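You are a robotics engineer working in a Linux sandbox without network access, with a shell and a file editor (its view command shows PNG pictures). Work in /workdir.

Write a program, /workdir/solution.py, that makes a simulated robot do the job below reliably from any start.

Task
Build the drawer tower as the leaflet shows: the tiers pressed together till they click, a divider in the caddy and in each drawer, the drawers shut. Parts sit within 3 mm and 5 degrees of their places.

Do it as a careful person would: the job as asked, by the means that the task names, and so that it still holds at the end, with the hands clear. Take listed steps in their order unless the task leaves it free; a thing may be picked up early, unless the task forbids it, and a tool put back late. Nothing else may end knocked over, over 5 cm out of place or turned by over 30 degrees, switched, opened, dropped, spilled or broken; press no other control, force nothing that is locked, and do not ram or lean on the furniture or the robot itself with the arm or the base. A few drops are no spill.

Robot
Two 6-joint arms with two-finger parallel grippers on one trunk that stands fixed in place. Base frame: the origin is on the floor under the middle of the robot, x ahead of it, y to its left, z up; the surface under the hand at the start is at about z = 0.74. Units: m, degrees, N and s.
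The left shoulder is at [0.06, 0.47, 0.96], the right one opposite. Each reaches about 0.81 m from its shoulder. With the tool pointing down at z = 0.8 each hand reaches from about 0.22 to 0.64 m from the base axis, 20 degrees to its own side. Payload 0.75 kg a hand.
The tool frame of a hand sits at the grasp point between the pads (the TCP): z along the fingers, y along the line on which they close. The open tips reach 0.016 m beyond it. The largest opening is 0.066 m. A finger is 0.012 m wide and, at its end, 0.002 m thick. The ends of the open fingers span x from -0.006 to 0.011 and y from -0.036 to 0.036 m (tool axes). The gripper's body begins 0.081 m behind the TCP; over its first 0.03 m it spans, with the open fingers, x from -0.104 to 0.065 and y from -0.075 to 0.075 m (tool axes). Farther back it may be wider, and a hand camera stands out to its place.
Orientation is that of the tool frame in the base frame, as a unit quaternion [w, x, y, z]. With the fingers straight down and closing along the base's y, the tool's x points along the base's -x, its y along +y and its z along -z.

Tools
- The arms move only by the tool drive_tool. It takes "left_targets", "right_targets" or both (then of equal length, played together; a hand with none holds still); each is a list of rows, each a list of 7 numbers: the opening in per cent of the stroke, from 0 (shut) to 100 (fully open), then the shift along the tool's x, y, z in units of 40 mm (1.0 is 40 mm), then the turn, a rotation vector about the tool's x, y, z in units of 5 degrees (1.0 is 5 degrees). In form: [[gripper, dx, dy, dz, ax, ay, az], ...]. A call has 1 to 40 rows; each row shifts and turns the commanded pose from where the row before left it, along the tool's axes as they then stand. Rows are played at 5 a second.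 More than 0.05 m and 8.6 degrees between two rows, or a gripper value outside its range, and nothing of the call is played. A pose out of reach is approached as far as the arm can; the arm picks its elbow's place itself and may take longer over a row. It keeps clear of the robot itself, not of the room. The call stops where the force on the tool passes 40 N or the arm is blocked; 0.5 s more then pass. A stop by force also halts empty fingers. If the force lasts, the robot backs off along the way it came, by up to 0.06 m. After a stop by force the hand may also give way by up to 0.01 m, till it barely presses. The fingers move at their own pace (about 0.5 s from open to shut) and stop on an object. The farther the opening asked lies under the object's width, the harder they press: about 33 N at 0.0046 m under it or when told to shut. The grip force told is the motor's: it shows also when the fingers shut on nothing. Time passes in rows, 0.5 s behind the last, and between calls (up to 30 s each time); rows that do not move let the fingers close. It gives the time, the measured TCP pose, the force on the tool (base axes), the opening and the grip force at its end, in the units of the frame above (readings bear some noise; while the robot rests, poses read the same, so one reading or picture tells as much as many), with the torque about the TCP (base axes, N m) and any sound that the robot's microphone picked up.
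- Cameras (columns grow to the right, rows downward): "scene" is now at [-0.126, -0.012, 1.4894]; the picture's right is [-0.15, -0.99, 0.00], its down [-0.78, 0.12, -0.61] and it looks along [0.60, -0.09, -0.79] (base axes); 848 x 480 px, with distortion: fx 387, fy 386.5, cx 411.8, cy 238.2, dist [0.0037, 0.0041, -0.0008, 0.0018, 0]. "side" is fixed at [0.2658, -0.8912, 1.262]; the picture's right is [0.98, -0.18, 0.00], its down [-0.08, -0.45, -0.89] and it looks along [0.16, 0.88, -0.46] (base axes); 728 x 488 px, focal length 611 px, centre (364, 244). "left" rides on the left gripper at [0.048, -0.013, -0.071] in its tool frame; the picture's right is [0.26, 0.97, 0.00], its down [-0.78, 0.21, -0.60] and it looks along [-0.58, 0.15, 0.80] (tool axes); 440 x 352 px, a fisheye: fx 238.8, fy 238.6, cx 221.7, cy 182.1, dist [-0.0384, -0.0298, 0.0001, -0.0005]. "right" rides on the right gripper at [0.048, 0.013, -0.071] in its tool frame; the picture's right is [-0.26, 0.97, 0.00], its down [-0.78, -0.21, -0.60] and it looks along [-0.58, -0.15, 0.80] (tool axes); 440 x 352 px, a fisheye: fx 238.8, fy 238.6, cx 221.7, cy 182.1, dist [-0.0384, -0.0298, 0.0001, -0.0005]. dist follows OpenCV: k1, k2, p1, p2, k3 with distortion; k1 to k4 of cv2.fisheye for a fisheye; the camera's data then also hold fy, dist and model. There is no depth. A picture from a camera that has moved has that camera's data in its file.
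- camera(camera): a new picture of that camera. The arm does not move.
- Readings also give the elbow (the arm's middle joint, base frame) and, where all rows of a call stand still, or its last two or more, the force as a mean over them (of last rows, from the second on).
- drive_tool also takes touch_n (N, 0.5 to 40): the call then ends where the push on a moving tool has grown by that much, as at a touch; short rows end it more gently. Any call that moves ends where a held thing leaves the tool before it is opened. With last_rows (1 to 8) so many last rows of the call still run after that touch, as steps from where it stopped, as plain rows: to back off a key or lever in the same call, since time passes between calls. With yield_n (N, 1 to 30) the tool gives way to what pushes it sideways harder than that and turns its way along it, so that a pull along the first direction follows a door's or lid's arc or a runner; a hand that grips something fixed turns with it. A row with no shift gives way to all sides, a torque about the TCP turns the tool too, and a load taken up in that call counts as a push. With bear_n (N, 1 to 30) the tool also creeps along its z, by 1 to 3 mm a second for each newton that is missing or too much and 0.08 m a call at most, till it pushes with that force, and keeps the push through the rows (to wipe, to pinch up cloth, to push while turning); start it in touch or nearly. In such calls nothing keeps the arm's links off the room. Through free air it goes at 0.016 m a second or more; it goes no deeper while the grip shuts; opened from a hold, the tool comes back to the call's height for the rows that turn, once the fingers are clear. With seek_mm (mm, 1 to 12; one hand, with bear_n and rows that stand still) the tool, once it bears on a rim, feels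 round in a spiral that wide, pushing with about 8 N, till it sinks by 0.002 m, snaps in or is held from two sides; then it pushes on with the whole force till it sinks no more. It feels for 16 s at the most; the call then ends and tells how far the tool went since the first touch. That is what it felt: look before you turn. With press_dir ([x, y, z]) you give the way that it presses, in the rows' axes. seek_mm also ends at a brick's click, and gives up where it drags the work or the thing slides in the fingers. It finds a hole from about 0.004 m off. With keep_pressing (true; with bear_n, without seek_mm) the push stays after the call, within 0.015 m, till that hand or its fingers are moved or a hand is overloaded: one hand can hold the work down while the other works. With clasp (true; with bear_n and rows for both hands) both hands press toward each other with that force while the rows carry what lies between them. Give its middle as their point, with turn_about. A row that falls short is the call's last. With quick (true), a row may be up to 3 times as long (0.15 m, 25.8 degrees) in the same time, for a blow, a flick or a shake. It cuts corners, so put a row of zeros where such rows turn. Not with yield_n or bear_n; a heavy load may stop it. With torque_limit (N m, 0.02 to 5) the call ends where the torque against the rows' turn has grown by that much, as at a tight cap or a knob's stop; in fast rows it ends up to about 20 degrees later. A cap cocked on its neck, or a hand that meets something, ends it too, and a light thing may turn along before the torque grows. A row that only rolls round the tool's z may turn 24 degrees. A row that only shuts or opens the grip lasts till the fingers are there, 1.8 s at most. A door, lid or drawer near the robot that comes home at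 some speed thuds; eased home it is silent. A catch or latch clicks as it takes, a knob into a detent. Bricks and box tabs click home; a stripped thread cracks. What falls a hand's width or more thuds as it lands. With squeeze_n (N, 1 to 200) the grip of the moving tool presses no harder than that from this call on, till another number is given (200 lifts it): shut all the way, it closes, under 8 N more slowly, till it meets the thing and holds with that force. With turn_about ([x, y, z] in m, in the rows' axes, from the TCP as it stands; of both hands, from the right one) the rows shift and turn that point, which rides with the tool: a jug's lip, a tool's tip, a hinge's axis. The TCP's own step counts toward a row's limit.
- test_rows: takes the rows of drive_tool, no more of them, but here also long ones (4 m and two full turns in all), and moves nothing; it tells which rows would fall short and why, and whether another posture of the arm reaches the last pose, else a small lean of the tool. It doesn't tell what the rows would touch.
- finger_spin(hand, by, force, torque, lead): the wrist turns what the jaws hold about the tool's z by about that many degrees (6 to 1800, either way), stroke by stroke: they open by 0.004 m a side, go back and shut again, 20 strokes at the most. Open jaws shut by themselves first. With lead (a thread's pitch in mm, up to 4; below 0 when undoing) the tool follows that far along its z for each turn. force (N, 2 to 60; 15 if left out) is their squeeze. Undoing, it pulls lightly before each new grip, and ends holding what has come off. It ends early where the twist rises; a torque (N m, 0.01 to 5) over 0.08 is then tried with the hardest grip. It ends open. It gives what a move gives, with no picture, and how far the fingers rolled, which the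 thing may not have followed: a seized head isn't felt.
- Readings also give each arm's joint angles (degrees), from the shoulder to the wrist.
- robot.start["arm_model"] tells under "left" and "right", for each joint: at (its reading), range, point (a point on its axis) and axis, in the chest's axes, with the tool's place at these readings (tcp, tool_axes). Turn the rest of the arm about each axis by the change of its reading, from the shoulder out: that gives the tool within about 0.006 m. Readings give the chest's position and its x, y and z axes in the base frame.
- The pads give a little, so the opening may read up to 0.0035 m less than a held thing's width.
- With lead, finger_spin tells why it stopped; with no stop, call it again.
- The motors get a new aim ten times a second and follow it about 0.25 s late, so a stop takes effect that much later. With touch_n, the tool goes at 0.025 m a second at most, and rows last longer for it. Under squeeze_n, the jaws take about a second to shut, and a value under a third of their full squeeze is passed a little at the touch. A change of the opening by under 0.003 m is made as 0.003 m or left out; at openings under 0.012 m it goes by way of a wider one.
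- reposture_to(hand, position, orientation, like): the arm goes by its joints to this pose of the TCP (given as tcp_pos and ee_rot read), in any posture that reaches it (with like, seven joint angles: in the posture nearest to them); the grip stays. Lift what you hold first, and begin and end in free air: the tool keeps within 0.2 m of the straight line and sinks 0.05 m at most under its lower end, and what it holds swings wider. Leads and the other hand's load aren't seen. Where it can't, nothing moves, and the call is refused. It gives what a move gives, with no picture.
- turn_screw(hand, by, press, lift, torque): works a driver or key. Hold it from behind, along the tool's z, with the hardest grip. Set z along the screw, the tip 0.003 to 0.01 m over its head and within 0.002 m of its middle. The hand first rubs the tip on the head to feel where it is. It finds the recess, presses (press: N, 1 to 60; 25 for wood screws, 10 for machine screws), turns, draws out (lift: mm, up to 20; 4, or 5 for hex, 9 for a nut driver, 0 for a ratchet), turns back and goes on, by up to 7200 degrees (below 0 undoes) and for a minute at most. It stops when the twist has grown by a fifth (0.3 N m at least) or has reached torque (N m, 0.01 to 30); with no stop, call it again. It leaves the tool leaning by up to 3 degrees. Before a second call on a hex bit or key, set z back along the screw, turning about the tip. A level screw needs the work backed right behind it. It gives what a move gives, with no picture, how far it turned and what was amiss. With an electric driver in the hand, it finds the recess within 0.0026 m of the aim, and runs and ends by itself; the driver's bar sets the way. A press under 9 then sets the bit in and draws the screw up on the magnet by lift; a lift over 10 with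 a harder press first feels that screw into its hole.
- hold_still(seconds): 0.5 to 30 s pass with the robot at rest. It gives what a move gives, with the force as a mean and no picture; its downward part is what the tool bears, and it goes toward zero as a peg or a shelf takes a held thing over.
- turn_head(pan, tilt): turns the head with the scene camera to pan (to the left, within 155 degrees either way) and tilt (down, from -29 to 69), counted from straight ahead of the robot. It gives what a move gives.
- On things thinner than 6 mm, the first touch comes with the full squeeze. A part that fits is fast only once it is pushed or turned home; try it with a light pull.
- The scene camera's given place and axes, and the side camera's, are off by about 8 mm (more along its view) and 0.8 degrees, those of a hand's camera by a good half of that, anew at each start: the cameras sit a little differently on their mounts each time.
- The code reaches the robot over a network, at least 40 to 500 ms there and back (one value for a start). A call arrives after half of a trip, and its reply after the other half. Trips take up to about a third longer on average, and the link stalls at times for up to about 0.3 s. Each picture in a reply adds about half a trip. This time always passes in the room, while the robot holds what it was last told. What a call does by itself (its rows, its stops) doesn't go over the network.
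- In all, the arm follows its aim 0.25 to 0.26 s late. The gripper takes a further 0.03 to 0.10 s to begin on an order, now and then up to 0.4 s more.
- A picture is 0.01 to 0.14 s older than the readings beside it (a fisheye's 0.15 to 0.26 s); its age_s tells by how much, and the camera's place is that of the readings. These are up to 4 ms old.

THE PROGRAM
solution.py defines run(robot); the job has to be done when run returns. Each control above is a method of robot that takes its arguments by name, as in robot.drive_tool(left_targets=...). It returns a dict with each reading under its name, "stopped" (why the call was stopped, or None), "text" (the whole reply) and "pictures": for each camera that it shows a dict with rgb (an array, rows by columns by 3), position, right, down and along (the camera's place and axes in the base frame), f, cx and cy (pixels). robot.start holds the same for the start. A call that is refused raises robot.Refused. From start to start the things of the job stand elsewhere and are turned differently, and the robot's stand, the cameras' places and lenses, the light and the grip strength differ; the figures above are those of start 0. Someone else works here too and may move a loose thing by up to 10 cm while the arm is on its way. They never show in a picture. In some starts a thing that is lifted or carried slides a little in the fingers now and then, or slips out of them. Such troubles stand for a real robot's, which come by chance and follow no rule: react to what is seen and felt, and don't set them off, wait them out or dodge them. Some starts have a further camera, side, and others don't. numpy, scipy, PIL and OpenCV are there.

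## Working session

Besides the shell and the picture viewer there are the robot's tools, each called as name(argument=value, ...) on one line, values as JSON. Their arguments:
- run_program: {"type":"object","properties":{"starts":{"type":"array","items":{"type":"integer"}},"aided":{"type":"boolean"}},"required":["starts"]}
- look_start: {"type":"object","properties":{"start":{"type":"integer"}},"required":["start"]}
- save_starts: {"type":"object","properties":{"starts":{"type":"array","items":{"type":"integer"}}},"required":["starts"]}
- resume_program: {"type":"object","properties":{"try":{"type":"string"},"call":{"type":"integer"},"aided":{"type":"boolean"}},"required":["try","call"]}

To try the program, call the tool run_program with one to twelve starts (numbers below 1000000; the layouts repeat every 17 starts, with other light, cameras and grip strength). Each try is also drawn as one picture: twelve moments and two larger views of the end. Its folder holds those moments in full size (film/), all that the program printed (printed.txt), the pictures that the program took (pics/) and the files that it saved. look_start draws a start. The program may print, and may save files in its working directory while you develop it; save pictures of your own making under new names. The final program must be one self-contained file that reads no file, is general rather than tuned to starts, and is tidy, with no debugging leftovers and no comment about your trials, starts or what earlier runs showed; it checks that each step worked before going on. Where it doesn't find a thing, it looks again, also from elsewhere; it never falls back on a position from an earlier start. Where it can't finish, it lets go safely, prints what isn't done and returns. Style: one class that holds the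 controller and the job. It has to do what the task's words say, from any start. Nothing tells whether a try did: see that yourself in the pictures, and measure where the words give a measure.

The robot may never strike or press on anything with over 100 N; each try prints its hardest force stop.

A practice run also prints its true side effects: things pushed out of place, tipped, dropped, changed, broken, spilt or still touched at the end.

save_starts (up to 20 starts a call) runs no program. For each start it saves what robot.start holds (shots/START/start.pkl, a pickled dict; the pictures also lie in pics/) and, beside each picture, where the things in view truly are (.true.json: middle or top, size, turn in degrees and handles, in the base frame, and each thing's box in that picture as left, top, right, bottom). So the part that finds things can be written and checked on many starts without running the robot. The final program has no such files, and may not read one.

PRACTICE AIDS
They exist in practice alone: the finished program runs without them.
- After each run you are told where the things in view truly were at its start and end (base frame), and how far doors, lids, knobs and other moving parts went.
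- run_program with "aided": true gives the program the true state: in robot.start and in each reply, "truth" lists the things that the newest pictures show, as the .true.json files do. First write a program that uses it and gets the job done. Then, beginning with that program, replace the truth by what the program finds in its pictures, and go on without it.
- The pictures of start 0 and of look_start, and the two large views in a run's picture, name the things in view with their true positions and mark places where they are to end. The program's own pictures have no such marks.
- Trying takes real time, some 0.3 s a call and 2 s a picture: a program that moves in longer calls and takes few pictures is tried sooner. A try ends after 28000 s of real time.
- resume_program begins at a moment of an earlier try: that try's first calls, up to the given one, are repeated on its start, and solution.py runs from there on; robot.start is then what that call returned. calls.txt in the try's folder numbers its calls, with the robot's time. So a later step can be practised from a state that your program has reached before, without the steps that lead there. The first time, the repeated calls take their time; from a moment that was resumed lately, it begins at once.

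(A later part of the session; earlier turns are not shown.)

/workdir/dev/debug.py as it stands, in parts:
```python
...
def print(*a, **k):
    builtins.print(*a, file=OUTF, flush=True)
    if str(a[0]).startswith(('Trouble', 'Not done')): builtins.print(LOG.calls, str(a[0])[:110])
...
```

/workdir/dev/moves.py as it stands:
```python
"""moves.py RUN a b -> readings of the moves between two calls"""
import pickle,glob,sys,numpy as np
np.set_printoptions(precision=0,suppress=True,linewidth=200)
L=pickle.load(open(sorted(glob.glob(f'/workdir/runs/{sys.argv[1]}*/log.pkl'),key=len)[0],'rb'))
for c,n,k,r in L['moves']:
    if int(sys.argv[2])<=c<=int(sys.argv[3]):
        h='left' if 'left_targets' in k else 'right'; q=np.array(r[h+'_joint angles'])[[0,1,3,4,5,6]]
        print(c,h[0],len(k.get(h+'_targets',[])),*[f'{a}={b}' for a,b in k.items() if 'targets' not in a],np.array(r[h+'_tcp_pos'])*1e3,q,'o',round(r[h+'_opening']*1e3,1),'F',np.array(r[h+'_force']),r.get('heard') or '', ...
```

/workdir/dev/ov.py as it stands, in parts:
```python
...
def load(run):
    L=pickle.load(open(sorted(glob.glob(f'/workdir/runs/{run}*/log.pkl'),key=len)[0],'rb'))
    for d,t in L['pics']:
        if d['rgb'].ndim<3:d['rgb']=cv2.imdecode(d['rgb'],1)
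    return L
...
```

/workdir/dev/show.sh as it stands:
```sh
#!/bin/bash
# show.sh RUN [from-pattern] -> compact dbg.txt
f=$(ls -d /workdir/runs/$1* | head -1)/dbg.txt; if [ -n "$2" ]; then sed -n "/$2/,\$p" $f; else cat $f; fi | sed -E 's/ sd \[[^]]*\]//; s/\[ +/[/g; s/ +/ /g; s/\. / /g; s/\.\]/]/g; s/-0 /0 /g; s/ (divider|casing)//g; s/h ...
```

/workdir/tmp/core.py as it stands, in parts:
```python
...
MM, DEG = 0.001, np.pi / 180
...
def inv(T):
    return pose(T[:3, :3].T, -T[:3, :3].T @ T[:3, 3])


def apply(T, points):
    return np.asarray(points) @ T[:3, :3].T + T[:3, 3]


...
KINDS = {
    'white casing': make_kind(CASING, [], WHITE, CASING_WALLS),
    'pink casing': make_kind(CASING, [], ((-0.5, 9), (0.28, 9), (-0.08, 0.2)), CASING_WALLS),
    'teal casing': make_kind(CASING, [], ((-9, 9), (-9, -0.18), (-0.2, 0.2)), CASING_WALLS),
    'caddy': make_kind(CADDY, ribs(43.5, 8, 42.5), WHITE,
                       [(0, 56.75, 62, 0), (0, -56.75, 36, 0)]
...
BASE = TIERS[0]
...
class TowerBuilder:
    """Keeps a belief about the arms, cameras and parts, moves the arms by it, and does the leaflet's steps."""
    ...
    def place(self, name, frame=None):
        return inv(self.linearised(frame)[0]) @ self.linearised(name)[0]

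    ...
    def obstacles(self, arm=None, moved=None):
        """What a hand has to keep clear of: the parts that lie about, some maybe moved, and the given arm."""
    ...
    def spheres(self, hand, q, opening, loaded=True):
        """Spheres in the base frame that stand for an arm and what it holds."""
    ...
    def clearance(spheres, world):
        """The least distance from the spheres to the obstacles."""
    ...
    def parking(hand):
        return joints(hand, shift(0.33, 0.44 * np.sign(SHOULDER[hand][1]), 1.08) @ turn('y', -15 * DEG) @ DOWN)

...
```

```bash
cd /workdir; W=150 dev/show.sh 042_start118 '== return_board' | head -24; python dev/moves.py 042_start118 620 652 | cut -c1-150; grep -h 'heard' runs/042_start118/dbg.txt | cut -c1-140
```

```text
== return_board []: call 631 t 1203.7
 c634 p171 f408 scene white: ok 0.71/123 s2 [-0.1 0 0.1 -0.1 0 0 ] 
== finish []: call 634 t 1217.6
 c635 p172 f409 scene white: ok 0.71/127 s1 [0 0 0.1 0 0 0 ] 
- c635 finish []
 c637 p173 f410 left white: ok 0.56/310 0.55/310 s5 [-2.8 0.3 0.1 -0.3 0.3 0.2] T [-4 -3.3 0.1] 0.4 0.4/0
>>> ajar {'drawer 1': np.float64(-5.085307321747723e-05), 'drawer 2': np.float64(-0.002192693607239393), 'drawer 3': np.float64(0.0023469688978439984)
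- c637 prod ['white']
- c644 prod ['white']
 !! 650 ['heard: pop', 'stopped in row 1 (left hand): the force on the tool passed its limit at 41 N (the readings are from after the stop); the comma
Trouble: the left arm stopped: stopped in row 1 (left hand): the force on the tool passed its limit at 41 N (the readings are from after the stop); th
== get_clear: call 650 t 1261.3
- c654 find ['white']
- c654 inspect ['white']
 c656 p175 f415 right white: ok 0.57/214 0.58/229 s8 [-1 7.4 -0.2 0.5 0.3 -0.6] T [-5.1 -1.2 0.8] 0.6 0.3/0
- c656 finish []
- c656 press ['caddy']
>>> press 26.50725751885278 [6.0, 13.9, 35.4] [-0.56 1.15 -1.27 0.89 -0.56 -0.5 ]
Trouble: the caddy does not click.
== get_clear: call 670 t 1308.6
- c672 find ['white']
- c672 inspect ['white']
 c674 p177 f417 right white: ok 0.63/214 0.63/214 s2 [-1 2.4 -0.2 0.1 -0.1 -0.6] T [-5 -1.2 0.8] 0.3 0.3/0
- c674 finish []
621 r 2 [297.  -9. 964.] [61. 33. 60.  4. 85. 64.] o 1.9 F [10. 17.  2.]  
622 r 2 [298.  -9. 960.] [61. 33. 61.  4. 84. 64.] o 1.9 F [10. 18.  3.]  
623 r 2 [297.  -9. 956.] [61. 33. 62.  4. 83. 64.] o 1.9 F [1. 1. 4.]  
624 r 2 [298.  -9. 950.] [61. 33. 62.  4. 83. 64.] o 1.9 F [-0.  1.  4.]  
625 r 2 [297.  -9. 945.] [61. 33. 63.  4. 82. 64.] o 1.9 F [2. 5. 5.]  
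626 r 2 [297.  -9. 941.] [61. 33. 64.  4. 81. 64.] o 1.9 F [4. 6. 8.]  
627 r 1 [296.  -9. 940.] [61. 33. 64.  5. 81. 63.] o 15.7 F [ 0. -0.  5.]  
628 r 6 [296. -10. 991.] [61. 32. 56.  5. 90. 64.] o 15.7 F [ 0.  1. -6.]  
632 l 18 [ 326.  440. 1082.] [  7. -27. 113.  -1.  78.   8.] o 64.3 F [ 9. -1.  3.]  
633 r 32 [ 332. -441. 1080.] [  7. -26. 113.  -1.  78.   6.] o 15.7 F [7. 1. 6.]  
636 l 29 [246.  77. 900.] [ 73.   7. 123. -50.  25.  60.] o 64.3 F [-0. -2.  5.]  
638 l 35 [298.  88. 910.] [ 58.  22.  88.  -1.  69. 149.] o 0.0 F [-6. 10. -1.]  
639 l 4 [300.  90. 884.] [ 58.  24.  91.  -1.  65. 149.] o 0.0 F [-2.  1.  4.]  
640 l 1 [300.  91. 881.] [ 58.  24.  91.  -1.  65. 149.] o 0.0 F [-0.  0.  2.]  
641 l 3 [301.  82. 880.] [ 58.  26.  89.  -1.  66. 150.] o 0.0 F [-6. 13.  2.]  
642 l 2 [301.  76. 880.] [ 59.  26.  88.  -1.  66. 150.] o 0.0 F [-6. 13. -0.]  
643 l 2 [296.  80. 887.] [ 59.  25.  89.  -1.  66. 149.] o 0.0 F [  7. -12.  -3.]  
644 l 4 [296.  80. 922.] [ 59.  22.  86.  -1.  71. 149.] o 0.0 F [ 2. -1. -6.]  
645 l 40 [277. 102. 939.] [  53.   12.  100.   15.   61. -109.] o 0.0 F [  7. -10.  -0.]  
646 l 8 [296.  88. 863.] [  52.   21.  102.   17.   50. -136.] o 0.0 F [ 1. -2.  4.]  
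647 l 4 [299.  84. 845.] [  53.   24.  102.   18.   46. -137.] o 0.0 F [-6. 11. 14.]  
648 l 1 [301.  79. 845.] [  53.   24.  102.   18.   45. -138.] o 0.0 F [-6. 14. 22.]  
649 l 1 [300.  79. 845.] [  53.   24.  101.   18.   46. -138.] o 0.0 F [-7. 18. 30.]  
650 l 1 [300.  78. 845.] [  53.   24.  101.   18.   46. -138.] o 0.0 F [ 2. -0.  1.] pop stopped in row 1 (left hand): 
651 l 1 [300.  78. 845.] [  53.   24.  101.   18.   46. -138.] o 16.0 F [ 2. -4.  0.]  
652 l 5 [307.  90. 900.] [  51.   18.  100.   17.   53. -137.] o 16.0 F [ 0. -1. -7.]  
   !! 191 ['heard: thud', 'stopped in row 21 (right hand): the held thing left the tool; the commanded pose is now the measured one']
   !! 252 ['heard: snap']
   !! 440 ['heard: snap']
   !! 585 ['heard: snap']
   !! 650 ['heard: pop', 'stopped in row 1 (left hand): the force on the tool passed its limit at 41 N (the readings are from after the stop
```

View /workdir/runs/042_start113/film.png

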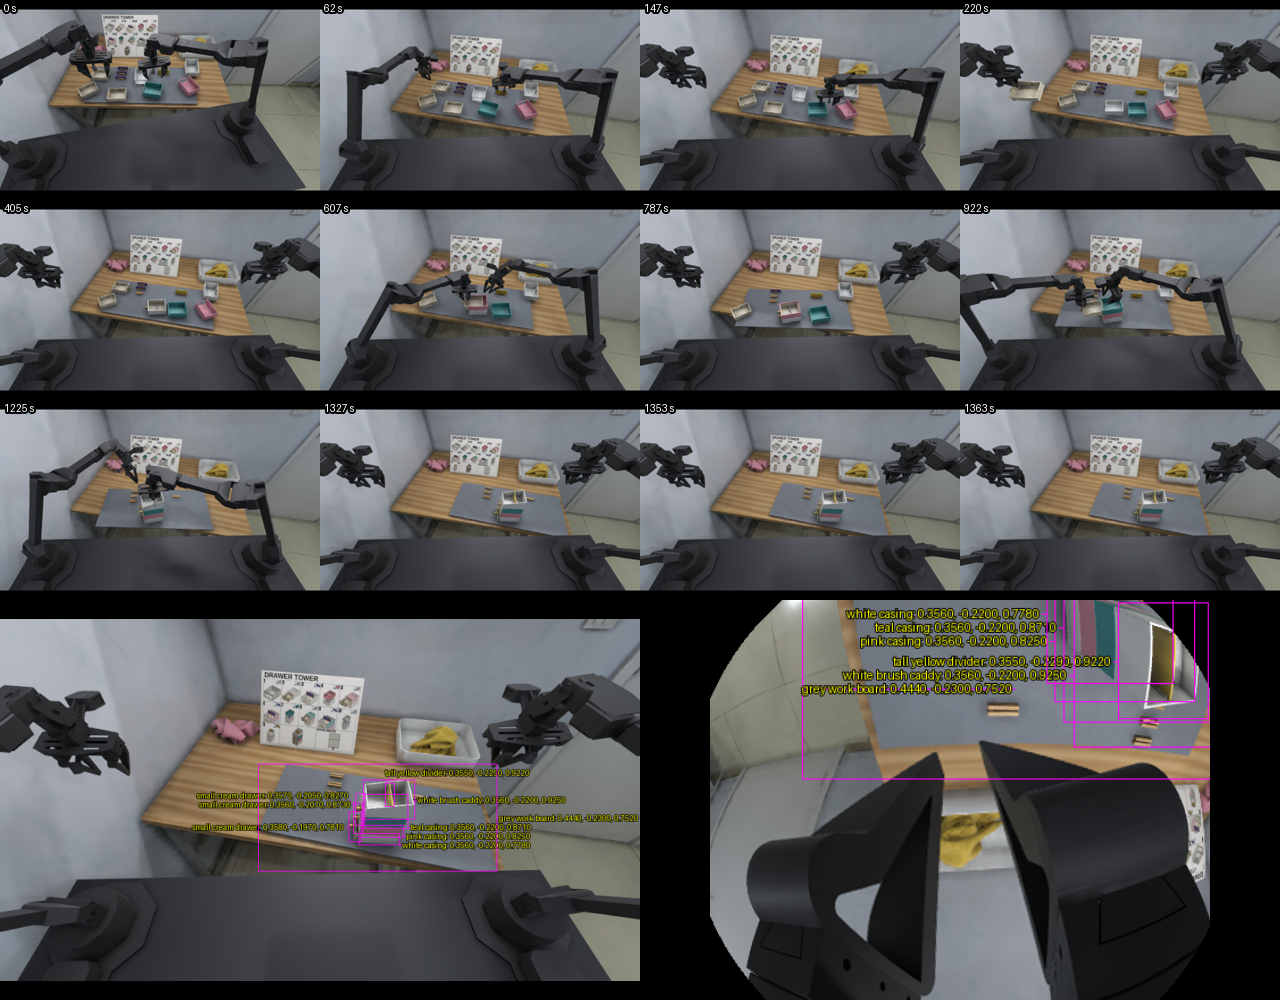

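```bash
cd /workdir; grep -n -A42 'def prodding' dev/old/src_037/5_handling.py | cut -d- -f2- | cut -c1-170; grep -n -A12 'def finish' dev/old/src_037/6_job.py | cut -d- -f2-| cut -c1-170; cat > tmp/st.py <<'EOF'
import sys,pickle,glob; sys.path.insert(0,'/workdir/tmp')
from core import *
np.set_printoptions(precision=1,suppress=True,linewidth=200)
def state(run,call):
    b=TowerBuilder.__new__(TowerBuilder); b.__dict__.update(pickle.load(open(f'/workdir/runs/{run}/state_{call}.pkl','rb')))
    for n in b.nodes.values(): n.kind=KINDS.get(n.sort)
    return b
EOF
cp tmp/st.py dev/st.py; python - <<'EOF'
import sys; sys.path.insert(0,'/workdir/dev')
from st import *
b=state('042_start118',650); s=b.spheres('left',b.arms['left'].q,0); w=b.obstacles()
d=np.array([b.clearance(x[None],w) for x in s]); k=np.argsort(d)[:4]; print(d[k]*1e3, apply(inv(b.place('left')),s[k,:3])*1e3)
T=b.place('left',BASE); print(T[:3,:3]*100,T[:3,3]*1e3)
for p in ([46,-58,138+36],[-46,-58,138+36],[0,-58,138+36],[0,-77,92+28]): print(apply(inv(T),np.array(p)*MM)*1e3)
EOF
```

```text
104:    def prodding(self, name, spot, way, distance):
        """Plans for the left hand's shut fingertips to push a part that far, at a spot and along a way in its axes.

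        Gives the tool's pose as a function of how far it has pushed and how far it is drawn back, or None.
        """
        here = self.place(name)
        pushed = here @ pose(p=way * distance) @ inv(here)
        before, after = self.obstacles(), self.obstacles(moved={part: pushed @ self.place(part) for part in self.family(name)})

        def tool(progress, back=0):
            T = pose(axes) @ pose(p=-TIP) @ shift(z=6 * MM)
            fingers = apply(T, np.vstack([FINGER, FINGER * [1, -1, 1]]))
            lead = (fingers[fingers[:, 2] < 5 * MM] @ way).max()
            return self.place(name) @ pose(p=spot + way * (progress - lead)) @ T @ shift(z=-back)

        def free(T, opening, world):
            q = self.posture('left', T)
            return leeway(q) > ease * DEG and q[2] > LOWEST[2] + 5 * ease * DEG \
                and self.clearance(self.spheres('left', q, opening), world) > 4 * MM

        for ease, lean, azimuth, roll in itertools.product((2, 0, -2), range(0, 70, 4), range(0, 360, 10), range(0, 360, 90)):
            z = -(turn('z', azimuth * DEG) @ turn('y', lean * DEG))[:3, 2]
            x = unit(np.cross(way, z))
            axes = np.c_[x, np.cross(z, x), z] @ turn('z', roll * DEG)[:3, :3]
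            if free(tool(-RUN_UP), 0, before) and free(tool(distance - RUN_UP), 0, after) \
                    and free(tool(-RUN_UP, 30 * MM), STROKE, before):
                return tool
        return None

    def prod(self, name, tool, way, distance):
        """Pushes a part as planned, starting from over the run-up."""
        self.set_grip('left', 0)
        self.glide('left', tool(-RUN_UP, 4 * MM))
        self.settle('left', tool(-RUN_UP), spread(2, 1.5))
        for progress in np.linspace(0, distance, int(distance / (14 * MM)) + 2):
            self.glide('left', tool(progress), 4 * MM)
        self.glide('left', tool(distance - RUN_UP, 4 * MM))
        self.withdraw('left', 35 * MM)
        self.nodes[name].T = self.nodes[name].T @ pose(p=way * distance)
        self.loosen(name, np.diag(spread([1.5, 1.5, 0.2] + 4 * abs(way), [0.5, 0.1, 3])**2))

    def push_out(self, name, way):
        """Pushes a divider out of the end of its slot, in which it would jam if taken askew, making up for any shortfall."""
280:    def finish(self):
        """Pushes home the drawers, which the work above them has shaken, and checks that they are shut."""
        if not self.clicked(TIERS[-1]):
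            self.press(TIERS[-1])
        self.drawers_ajar()
        for level in (2, 1, 0):
            way = np.array([0, 1, 0])
            tool = self.prodding(BASE, KNOB_FRONT + [0, 0, level * TIER], way, 6 * MM)
            if tool:
                self.travel('left', self.posture('left', tool(-RUN_UP, 30 * MM)), 0)
                self.prod(BASE, tool, way, 6 * MM)
        ajar = self.drawers_ajar()
        self.park()
[3.2 3.4 3.8 4.7] [[ 25.   72.  -84. ]
 [ -7.8  18.2 -27. ]
 [ -6.7  16.  -21. ]
 [ -5.5  13.7 -15. ]]
[[-99.6  -1.9   8.5]
 [  0.5  96.   28.1]
 [ -8.7  28.  -95.6]] [ -1.7 -90.7  88.4]
[-54.9  54.4 -68.6]
[ 36.8  56.2 -76.5]
[ -9.   55.3 -72.5]
[ -4.4  22.  -26.3]
```

```bash
cd /workdir; W=120 dev/show.sh 042_start113 '== return_board' | head -42;  W=120 dev/show.sh 042_start104 '== return_board' | head -24
```

```text
== return_board []: call 667 t 1235.6
 c670 p154 f365 scene white: ok 0.71/126 s6 [-0.4 -0.3 -0.3 -0.1 0.2 -0.1] 
- c670 swing_board []
 c672 p155 f366 left H-purple 2: ok 0.76/66 s2 [1.5 1.2 -0.6 0.1 0 0.5] 
>>> slide [4.74 1.93 -3.5 -0.49 1.02 -0.52] [-2.7, 2.6, -12.6] 0.0498
>>> slide [3.04 0.83 -1.05 -0.62 0.26 -0.19] [-24.6, 19.6, 17.5] 0.0498
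>>> slide [2.31 0.75 -2.14 -0.42 0.8 -0.12] [-7.2, 4.9, -13.3] 0.0498
>>> slide [0.24 -0.57 0.29 0.03 -0.05 0.15] [-16.5, 11.5, 4.7] 0.0498
>>> slide [2.08 0.69 -1.76 -0.15 0.26 0 ] [-6.8, 2.9, -16.5] 0.0498
>>> slide [-1.98 -1.83 1.8 0.24 -0.83 0.6 ] [-13.8, 12.4, 3.0] 0.0498
>>> slide [1.74 0.67 -1.34 -0.24 0.36 0.36] [-18.3, 14.3, -0.7] 0.0498
>>> slide [2.02 1.06 -1.32 -0.18 0.53 0.42] [-17.6, 12.6, -1.4] 0.0498
>>> slide [-0.77 0.98 0.27 -0.18 0.32 0.74] [-15.8, 13.1, -5.6] 0.0498
>>> slide [-1.51 4.56 0.12 -0.28 -0.14 0.58] [-15.8, 14.5, -6.0] 0.0498
>>> slide [-8.01 13.6 2.57 -1.17 -0.19 -0.07] [-18.2, 21.1, -1.4] 0.0502
>>> slide [-17.84 20.71 5.47 -1.63 -0.63 -1.19] [-12.4, 25.0, -2.9] 0.0509
>>> slide [-30.47 16.6 9.76 -0.26 -2.89 -2.58] [15.3, -1.1, 5.1] 0.0513
 !! 693 ['stopped in row 19 (left hand): the held thing left the tool; the commanded pose is now the measured one']
>>> slide [48.74 44.11 -28.48 20.68 -6.59 0.35] [5.4, -11.6, -1.4] 0.0
 c697 p156 f367 left H-purple 2: NO 0.00/0 s0 [0 0 0 0 0 -0] 
 c700 p157 f368 scene white: NO 0.03/106 s0 [0 0 0 0 0 -0] T [-15.2 -39.1 -29.1] -4.5 76.3/0
- c700 find ['white']
- c700 inspect ['white']
Trouble: the right arm finds no free way.
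== get_clear: call 700 t 1321.0
- c704 find ['white']
- c704 inspect ['white']
Trouble: the right arm finds no free way.
== get_clear: call 704 t 1326.0
- c708 find ['white']
- c708 inspect ['white']
Trouble: the right arm finds no free way.
== get_clear: call 708 t 1331.0
- c712 find ['white']
- c712 inspect ['white']
Trouble: the right arm finds no free way.
== get_clear: call 712 t 1336.3
- c716 find ['white']
- c716 inspect ['white']
Trouble: the right arm finds no free way.
== get_clear: call 716 t 1341.6
- c720 find ['white']
== return_board []: call 643 t 1133.3
 c646 p151 f335 scene white: ok 0.76/134 s6 [-0.5 0 -0.3 0.1 0.2 0 ] 
- c646 swing_board []
 c648 p152 f336 left H-purple 2: ok 0.76/67 s2 [1.8 1.1 0.4 0.1 0 0.5] 
>>> slide [-4 -1.41 -3.68 0.23 -0.8 -0.33] [-2.1, 0.3, -9.4] 0.0499
>>> slide [-1.67 -0.23 -1.16 0.22 -0.33 -0.2 ] [-17.7, 13.7, 12.3] 0.0499
>>> slide [-2.02 -0.56 -2.9 0.06 -0.87 -0.24] [-5.3, 1.7, -13.0] 0.0499
>>> slide [-0.79 0.19 0.15 -0.27 0 0.08] [-16.6, 13.8, 7.3] 0.0499
>>> slide [0.94 0.39 -2.63 0.2 -0.15 0.25] [-7.2, 6.4, -14.1] 0.0499
>>> slide [-0.72 0.75 2.24 0.1 0.26 0.41] [-14.5, 12.1, 3.6] 0.0499
>>> slide [0.13 0.12 -2.67 0.05 -0.2 0.37] [-8.7, 5.4, -13.9] 0.0499
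>>> slide [-1.82 -0.14 0.75 0.1 -0.14 0.27] [-22.8, 18.8, 7.3] 0.0499
>>> slide [-4.07 -1.19 -3.43 0.44 -0.63 -0.05] [-18.9, 10.2, -5.0] 0.0499
 !! 664 ['stopped in row 2 (left hand): the force on the tool passed its limit at 40 N (the readings are from after the 
Trouble: the left arm stopped: stopped in row 2 (left hand): the force on the tool passed its limit at 40 N (the reading
== get_clear: call 664 t 1174.0
- c668 find ['white']
- c668 inspect ['white']
 c670 p154 f337 right white: ok 0.65/216 0.65/216 s4 [1.9 0.5 -1.6 0.5 -0.1 -0.4] T [2.4 3.4 1.9] -0.2 0.9/1
- c670 swing_board []
 c673 p155 f339 left H-purple 2: ok 0.73/70 s1 [0.1 1.3 0.8 0.1 0.1 0.4] 
>>> slide [-4.07 -1.48 -3.63 0.04 -1.03 -0.29] [-1.9, 2.3, -3.5] 0.0499
>>> slide [-4.02 -1.26 -3.29 0.54 -0.48 0.16] [-19.0, 17.6, 17.1] 0.0501
>>> slide [-4.48 -1.48 -4.16 0.67 -1.34 0.25] [-9.4, 1.4, -4.1] 0.0501
```

```bash
cd /workdir; grep -h '>>> stands' runs/042*/dbg.txt | python -c "
import sys,re,numpy as np
R={}
for l in sys.stdin:
    w=l.split(); k=(w[2],w[3]); n=[float(x) for x in re.findall(r'-?\d+\.?\d*',l.split('(',1)[1].replace('float64','').replace('float32',''))] if '(' in l else [0]*8
    R.setdefault(k,[]).append(n[:8])
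np.set_printoptions(precision=2,suppress=True,linewidth=200)
for k,v in R.items():
    v=np.array(v); print(k,len(v),'score',np.sort(v[:,0])[[0,1,2,3,len(v)//2]],'size',np.sort(v[:,1])[[0,1,len(v)//2]],'max off',abs(v[:,2:]).max(0))
"; W=130 dev/show.sh 042_start114 "== add_tier \['caddy" | head -30; W=130 dev/show.sh 042_start116 "== add_divider \['teal" | grep '^>\|Trouble\|==' | head -50
```

```text
('left', 'purple') 36 score [0.   0.46 0.5  0.56 0.8 ] size [ 0.  9. 21.] max off [0.56 2.81 0.45 2.23 0.12 0.43]
('right', 'purple') 36 score [0.71 0.74 0.75 0.76 0.81] size [13. 13. 21.] max off [1.19 3.22 1.79 0.5  0.26 0.57]
('left', 'yellow') 12 score [0.76 0.77 0.78 0.78 0.8 ] size [12. 15. 23.] max off [0.53 1.39 0.38 0.57 0.4  0.27]
('right', 'yellow') 12 score [0.6  0.62 0.66 0.71 0.74] size [14. 18. 28.] max off [0.46 0.72 0.13 1.33 0.11 0.49]
== add_tier ['caddy', 'teal']: call 558 t 1100.0
 c560 p143 f379 scene white: ok 0.67/91 s3 [-1.3 2.6 -0.3 0 0 0.2] 
 c560 p143 f380 scene caddy: ok 0.62/42 s1 [0 -0.1 0 0 0 -0.1] T [3.9 5.3 1.2] 0.6 9.9/10
- c560 stack ['caddy', 'teal']
- c560 pick ['caddy']
 c563 p144 f381 right caddy: ok 0.87/133 s2 [-1.2 1.3 -0.9 0.4 0.4 -0.1] T [4.1 5.5 1.3] 0.6 9.9/10
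 c565 p145 f382 right caddy: ok 0.82/138 s5 [-1.2 -1.2 0.3 -0.1 0.2 -0.2] T [4.7 5.5 0.9] 0.5 9.9/10
Trouble: the right arm finds no free way.
== get_clear: call 571 t 1130.2
Trouble: the right arm finds no free way.
== get_clear: call 572 t 1132.7
Trouble: the right arm finds no free way.
== get_clear: call 573 t 1135.4
- c576 find ['white']
- c576 inspect ['white']
 c578 p147 f383 left white: ok 0.56/179 0.55/179 s38 [1.5 -3.3 -1.7 -0.6 0.6 0.2] T [5.2 2.6 1.6] 1.0 0.4/1
- c578 stack ['caddy', 'teal']
 c580 p148 f385 left white: ok 0.65/148 0.65/148 s3 [2.9 -2 -0.8 -0.3 -0.3 -0.4] T [5.1 2.7 1.7] 0.8 0.3/1
 c582 p149 f387 left caddy: ok 0.79/96 s1 [-3 1.9 1.6 0.6 0.4 0.5] T [5.9 2.1 0.6] 1.1 2.1/2
> c582 rel [-7.8 -0.9 79.7 -0.1 1.8 0.3] off [-0.2 0.7 -1.2]
- c582 align ['caddy', 'teal']
 c585 p150 f388 left caddy: ok 0.80/90 s0 [0.3 -0.1 0.2 0 -0.1 0 ] T [6.1 2 0.8] 0.7 2.3/2
> c585 rel [-4 -4.8 73 -1.5 1.4 -0.1] off [-0.4 0.7 -1 ]
- c585 align ['caddy', 'teal']
 c588 p151 f389 left caddy: ok 0.79/80 s0 [0 0 0.2 -0.1 0 -0.1] T [5.7 2.6 1.2] 0.6 2.7/3
> c588 rel [-3.6 -4.7 66.4 -2 1.5 -0.2] off [-0.2 0.1 -0.6]
- c594 release ['caddy', 'teal']
 c597 p152 f390 left caddy: ok 0.80/88 s2 [3.8 4 -1.4 1.2 -0.6 -0.3] T [5.1 1.1 -0.4] 0.5 1.3/1
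- c597 press ['caddy']
 !! 607 ['heard: snap']
== add_divider ['teal']: call 504 t 940.3
> c523 rel [2 -1.3 54.3 -1.3 -0.4 0 ] off [30 0.3 0.9]
> c526 rel [0.9 -1.3 48.4 -1.9 -0.3 -0.1] off [29.9 0.4 1 ]
> c531 rel [-30.9 -1.5 42 -1 10 -0.2] off [-0.4 1 1.3]
> c536 rel [0.4 -1.2 38.1 -2.6 1.6 -0.3] off [-0.2 0.4 0.5]
> c543 rel [-0.5 0.6 32.1 0.5 2.8 -0.8] off [-0.8 0.5 1.6]
> c546 rel [3.4 2.1 50.1 -0.2 2.1 -1.2] off [0 1.2 1.6]
> c549 rel [-0.4 -1.9 48.8 0.4 0.2 0 ] off [-0.3 1.1 1.3]
> c554 rel [0.7 -2.2 35.4 1 0.2 0 ] off [-0.2 0.6 0.9]
> c559 rel [-1.1 2.4 29 0.5 0.4 -0.6] off [-1 0.3 1.5]
> c562 rel [1.1 1.9 50.8 -0.6 -0.2 -1 ] off [-1 0.1 1.3]
> c566 rel [2.1 -3.3 47.4 -0.9 0 -0.1] off [-0.9 0.1 0.9]
> c571 rel [1 -2.6 35.2 -0.3 0.6 -0.1] off [-0.8 -0.4 0.7]
> c576 rel [0.4 2.5 29.6 0.4 0.1 -0.1] off [0.4 -0.5 1.1]
> c579 rel [1.1 3.9 54.6 0.1 -0.5 -0.1] off [-0.1 0 1.1]
> c583 rel [-1.8 -0.7 49 -1 0.4 0.2] off [-0.7 -0.4 1.5]
> c589 rel [-0.7 -1 35 0.1 0.5 0 ] off [-0.5 0 1.5]
> c594 rel [-0.5 2.8 29.8 0.5 0.4 -0.4] off [-0.4 -0.3 1.3]
> c597 rel [0.8 2.6 52.8 -0.3 -0.2 -0.6] off [-0.3 -0.2 1.3]
> c600 rel [1.2 -1.2 48.6 -1 -0.3 0.2] off [0.2 0.1 1.1]
> c607 rel [1.4 -0.6 36.7 0.6 0.1 0 ] off [-0.6 0.3 1.3]
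> c616 rel [-0.2 6.2 30.9 0.6 1.8 0.2] off [0 0.1 1.4]
> c619 rel [1.6 4.9 54.9 -0.3 1.2 0.8] off [-0.3 1.1 1.4]
> c623 rel [-2.1 -2.9 48.6 -0.2 0.5 -0.2] off [-0.9 1.1 1.1]
> c631 rel [-0.3 -2.4 33.1 0.5 0.3 -0.5] off [-0.1 1.5 1.6]
> c636 rel [-1.4 4.2 32.6 0.7 0.1 -0.1] off [-0.4 1 1.1]
> c639 rel [-1.1 2.3 55.5 -0.2 -0.4 -0.2] off [-0.2 0.4 1 ]
Trouble: the purple 3 does not go into its slots.
== get_clear: call 639 t 1099.0
> c664 rel [0.6 -2.6 53.2 -1.2 -1.8 0.3] off [0.2 0.5 0.7]
> c670 rel [0.1 -1.5 49.9 -1.4 -0.8 0 ] off [-0.1 0.7 0.4]
> c676 rel [0.2 -2.2 34.5 -1.5 -0.8 0.2] off [0.1 1 0.9]
> c681 rel [-0.1 1.1 22.3 -0.1 -0.5 -0.1] off [0.7 -0.9 0.8]
> c684 rel [-0.4 1.4 20.2 -0.1 -0.2 -0.7] off [0.5 0.4 0.7]
>>> stands left purple 3 (np.float64(0.88), 23, array([0.44, -0.09, -0.19, 0.06, 0.07, -0.22]))
>>> stands right purple 3 (np.float64(0.8), 22, array([-0.47, -1.27, 0.3 , -0.47, -0.04, -0.05]))
== add_tier ['caddy', 'teal']: call 703 t 1212.0
> c722 rel [-8.9 -2.9 77.3 0 1.1 -0.4] off [0.7 -0.5 2.3]
> c724 rel [-4.5 -3.4 74.6 -2 1.7 0.2] off [0.4 -0.1 1.6]
> c728 rel [-3.6 -4 66.7 -2.6 1.8 0.2] off [0.3 -0.5 1.7]
>>> press 22.690674277489723 [-0.3, -2.1, 23.2] [1.58 0.09 -0.21 -0.74 0.41 0.2 ]
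== add_divider ['caddy']: call 751 t 1299.0
> c770 rel [0.1 8.9 59 1.7 -0.5 -0.1] off [0.1 -0.7 1.5]
> c774 rel [0 9.5 57.2 2.1 -0.4 0.2] off [-0.9 -0.4 0.7]
> c782 rel [0 9.5 47.5 0.4 1 0.4] off [0.7 -0.7 1.1]
> c787 rel [-0.3 7.6 32.8 0.1 -0.2 -0.1] off [-0.2 -0.5 0.3]
>>> stands left yellow (np.float64(0.79), 25, array([-0.04, -0.43, 0.16, -0.08, -0.22, 0 ]))
>>> stands right yellow (np.float64(0.66), 29, array([0.37, 0.56, 0.05, 0.23, 0.07, -0.26]))
== return_board []: call 799 t 1372.5
== finish []: call 802 t 1387.0
```

```bash
cd /workdir; W=150 dev/show.sh 042_start116 "== add_divider \['teal" | head -22; python - <<'EOF'
import sys; sys.path.insert(0,'/workdir/dev')
from st import *
for c in (571,572):
    b=state('042_start114',c); h='right'; w=b.obstacles('left'); print(b.arms[h].q/DEG, b.place(h)[:3,3]*1e3)
    for q in np.linspace(b.arms[h].q,b.parking(h),5):
        s=b.spheres(h,q,0.002); d=np.array([b.clearance(x[None],w) for x in s]); k=np.argmin(d); print(round(d[k]*1e3), s[k]*1e3)
EOF
```

```text
== add_divider ['teal']: call 504 t 940.3
 c506 p117 f295 scene white: ok 0.63/90 s0 [0.3 0 -0.2 0 0 -0.5] 
 c506 p117 f296 scene caddy: ok 0.71/36 s0 [-0.2 0 0.2 0 0 0 ] T [-4.3 0.7 3.2] 0.4 0.6/0
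- c506 fit_divider ['drawer 3']
- c506 pick ['purple 3']
 c508 p118 f297 left purple 3: ok 0.53/20 s1 [1.2 0.7 -1.8 0.5 -0.1 -1.2] T [1.1 25.6 0.3] 0.4 0.4/0
 c510 p119 f298 left purple 3: ok 0.49/28 s2 [2.4 0.5 -3.6 0.4 -0.2 -0.2] T [1.2 25.8 0.3] 0.2 0.6/0
 c520 p120 f299 right white: ok 0.72/183 s1 [0.8 1.3 -0.3 0.2 0.2 0.6] T [-3 2.2 0.7] -0.6 0.1/0
 c522 p121 f300 right white: ok 0.68/160 0.68/160 s2 [-0.1 -0.6 0.5 -0.1 0 0 ] T [-3 2.2 0.7] -0.5 0.1/0
 c522 p121 f302 right purple 3: ok 0.56/25 0.55/27 s1 [0.2 -1 3.8 0 -0.2 0.1] T [-33.3 2.8 0.3] -0.4 1.2/1
 c523 p122 f304 left white: ok 0.82/90 s4 [-2 0.1 3.3 0.2 0.2 0.2] T [-3 2.2 0.6] -0.5 0.1/0
 c523 p122 f305 left purple 3: ok 0.77/30 s0 [-0.2 0.2 0.1 0.1 0 0 ] T [-33.1 2.1 0.4] -0.5 1.3/1
> c523 rel [2 -1.3 54.3 -1.3 -0.4 0 ] off [30 0.3 0.9]
- c523 align ['purple 3', 'drawer 3']
 c525 p123 f306 right white: ok 0.67/159 0.67/160 s1 [0 0 0 0 0 0] T [-3 2.1 0.6] -0.5 0.1/0
 c525 p123 f308 right purple 3: ok 0.60/31 0.62/36 s1 [0.8 0 -0.1 0 -0.3 0 ] T [-33.1 1.8 0.6] 0.4 2.0/2
 c526 p124 f310 left white: ok 0.83/92 s0 [0.2 0.3 0 0.1 0 0 ] T [-3 2.1 0.6] -0.5 0.1/0
 c526 p124 f311 left purple 3: ok 0.78/30 s0 [0 0 0 0 0 -0] T [-33 2 0.5] 0.4 2.0/2
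> c526 rel [0.9 -1.3 48.4 -1.9 -0.3 -0.1] off [29.9 0.4 1 ]
- c526 align ['purple 3', 'drawer 3']
 c530 p125 f312 right white: ok 0.66/168 0.66/168 s3 [0 0 0 0 0 0] T [-3 2.1 0.5] -0.5 0.1/0
 c530 p125 f314 right purple 3: ok 0.22/27 0.83/33 s683 [-31.6 -0.7 5.2 -0.4 9.3 0 ] T [-2.6 1.5 0.6] -0.6 10.1/10
[ 26.2  59.2  33.5 -28.8 100.   89.1] [ 593.2 -310.   873.8]
0 [ 702.2 -318.   795.1    0. ]
0 [ 672.6 -314.2  917.8    0. ]
70 [  60. -470.  960.   50.]
70 [  60. -470.  960.   50.]
70 [  60. -470.  960.   50.]
[ 26.6  52.8  35.3 -29.7 101.   87. ] [ 590.9 -310.4  928.4]
0 [ 703.6 -314.1  854.8    0. ]
7 [ 665.  -314.5  958.8    0. ]
70 [  60. -470.  960.   50.]
70 [  60. -470.  960.   50.]
70 [  60. -470.  960.   50.]
```

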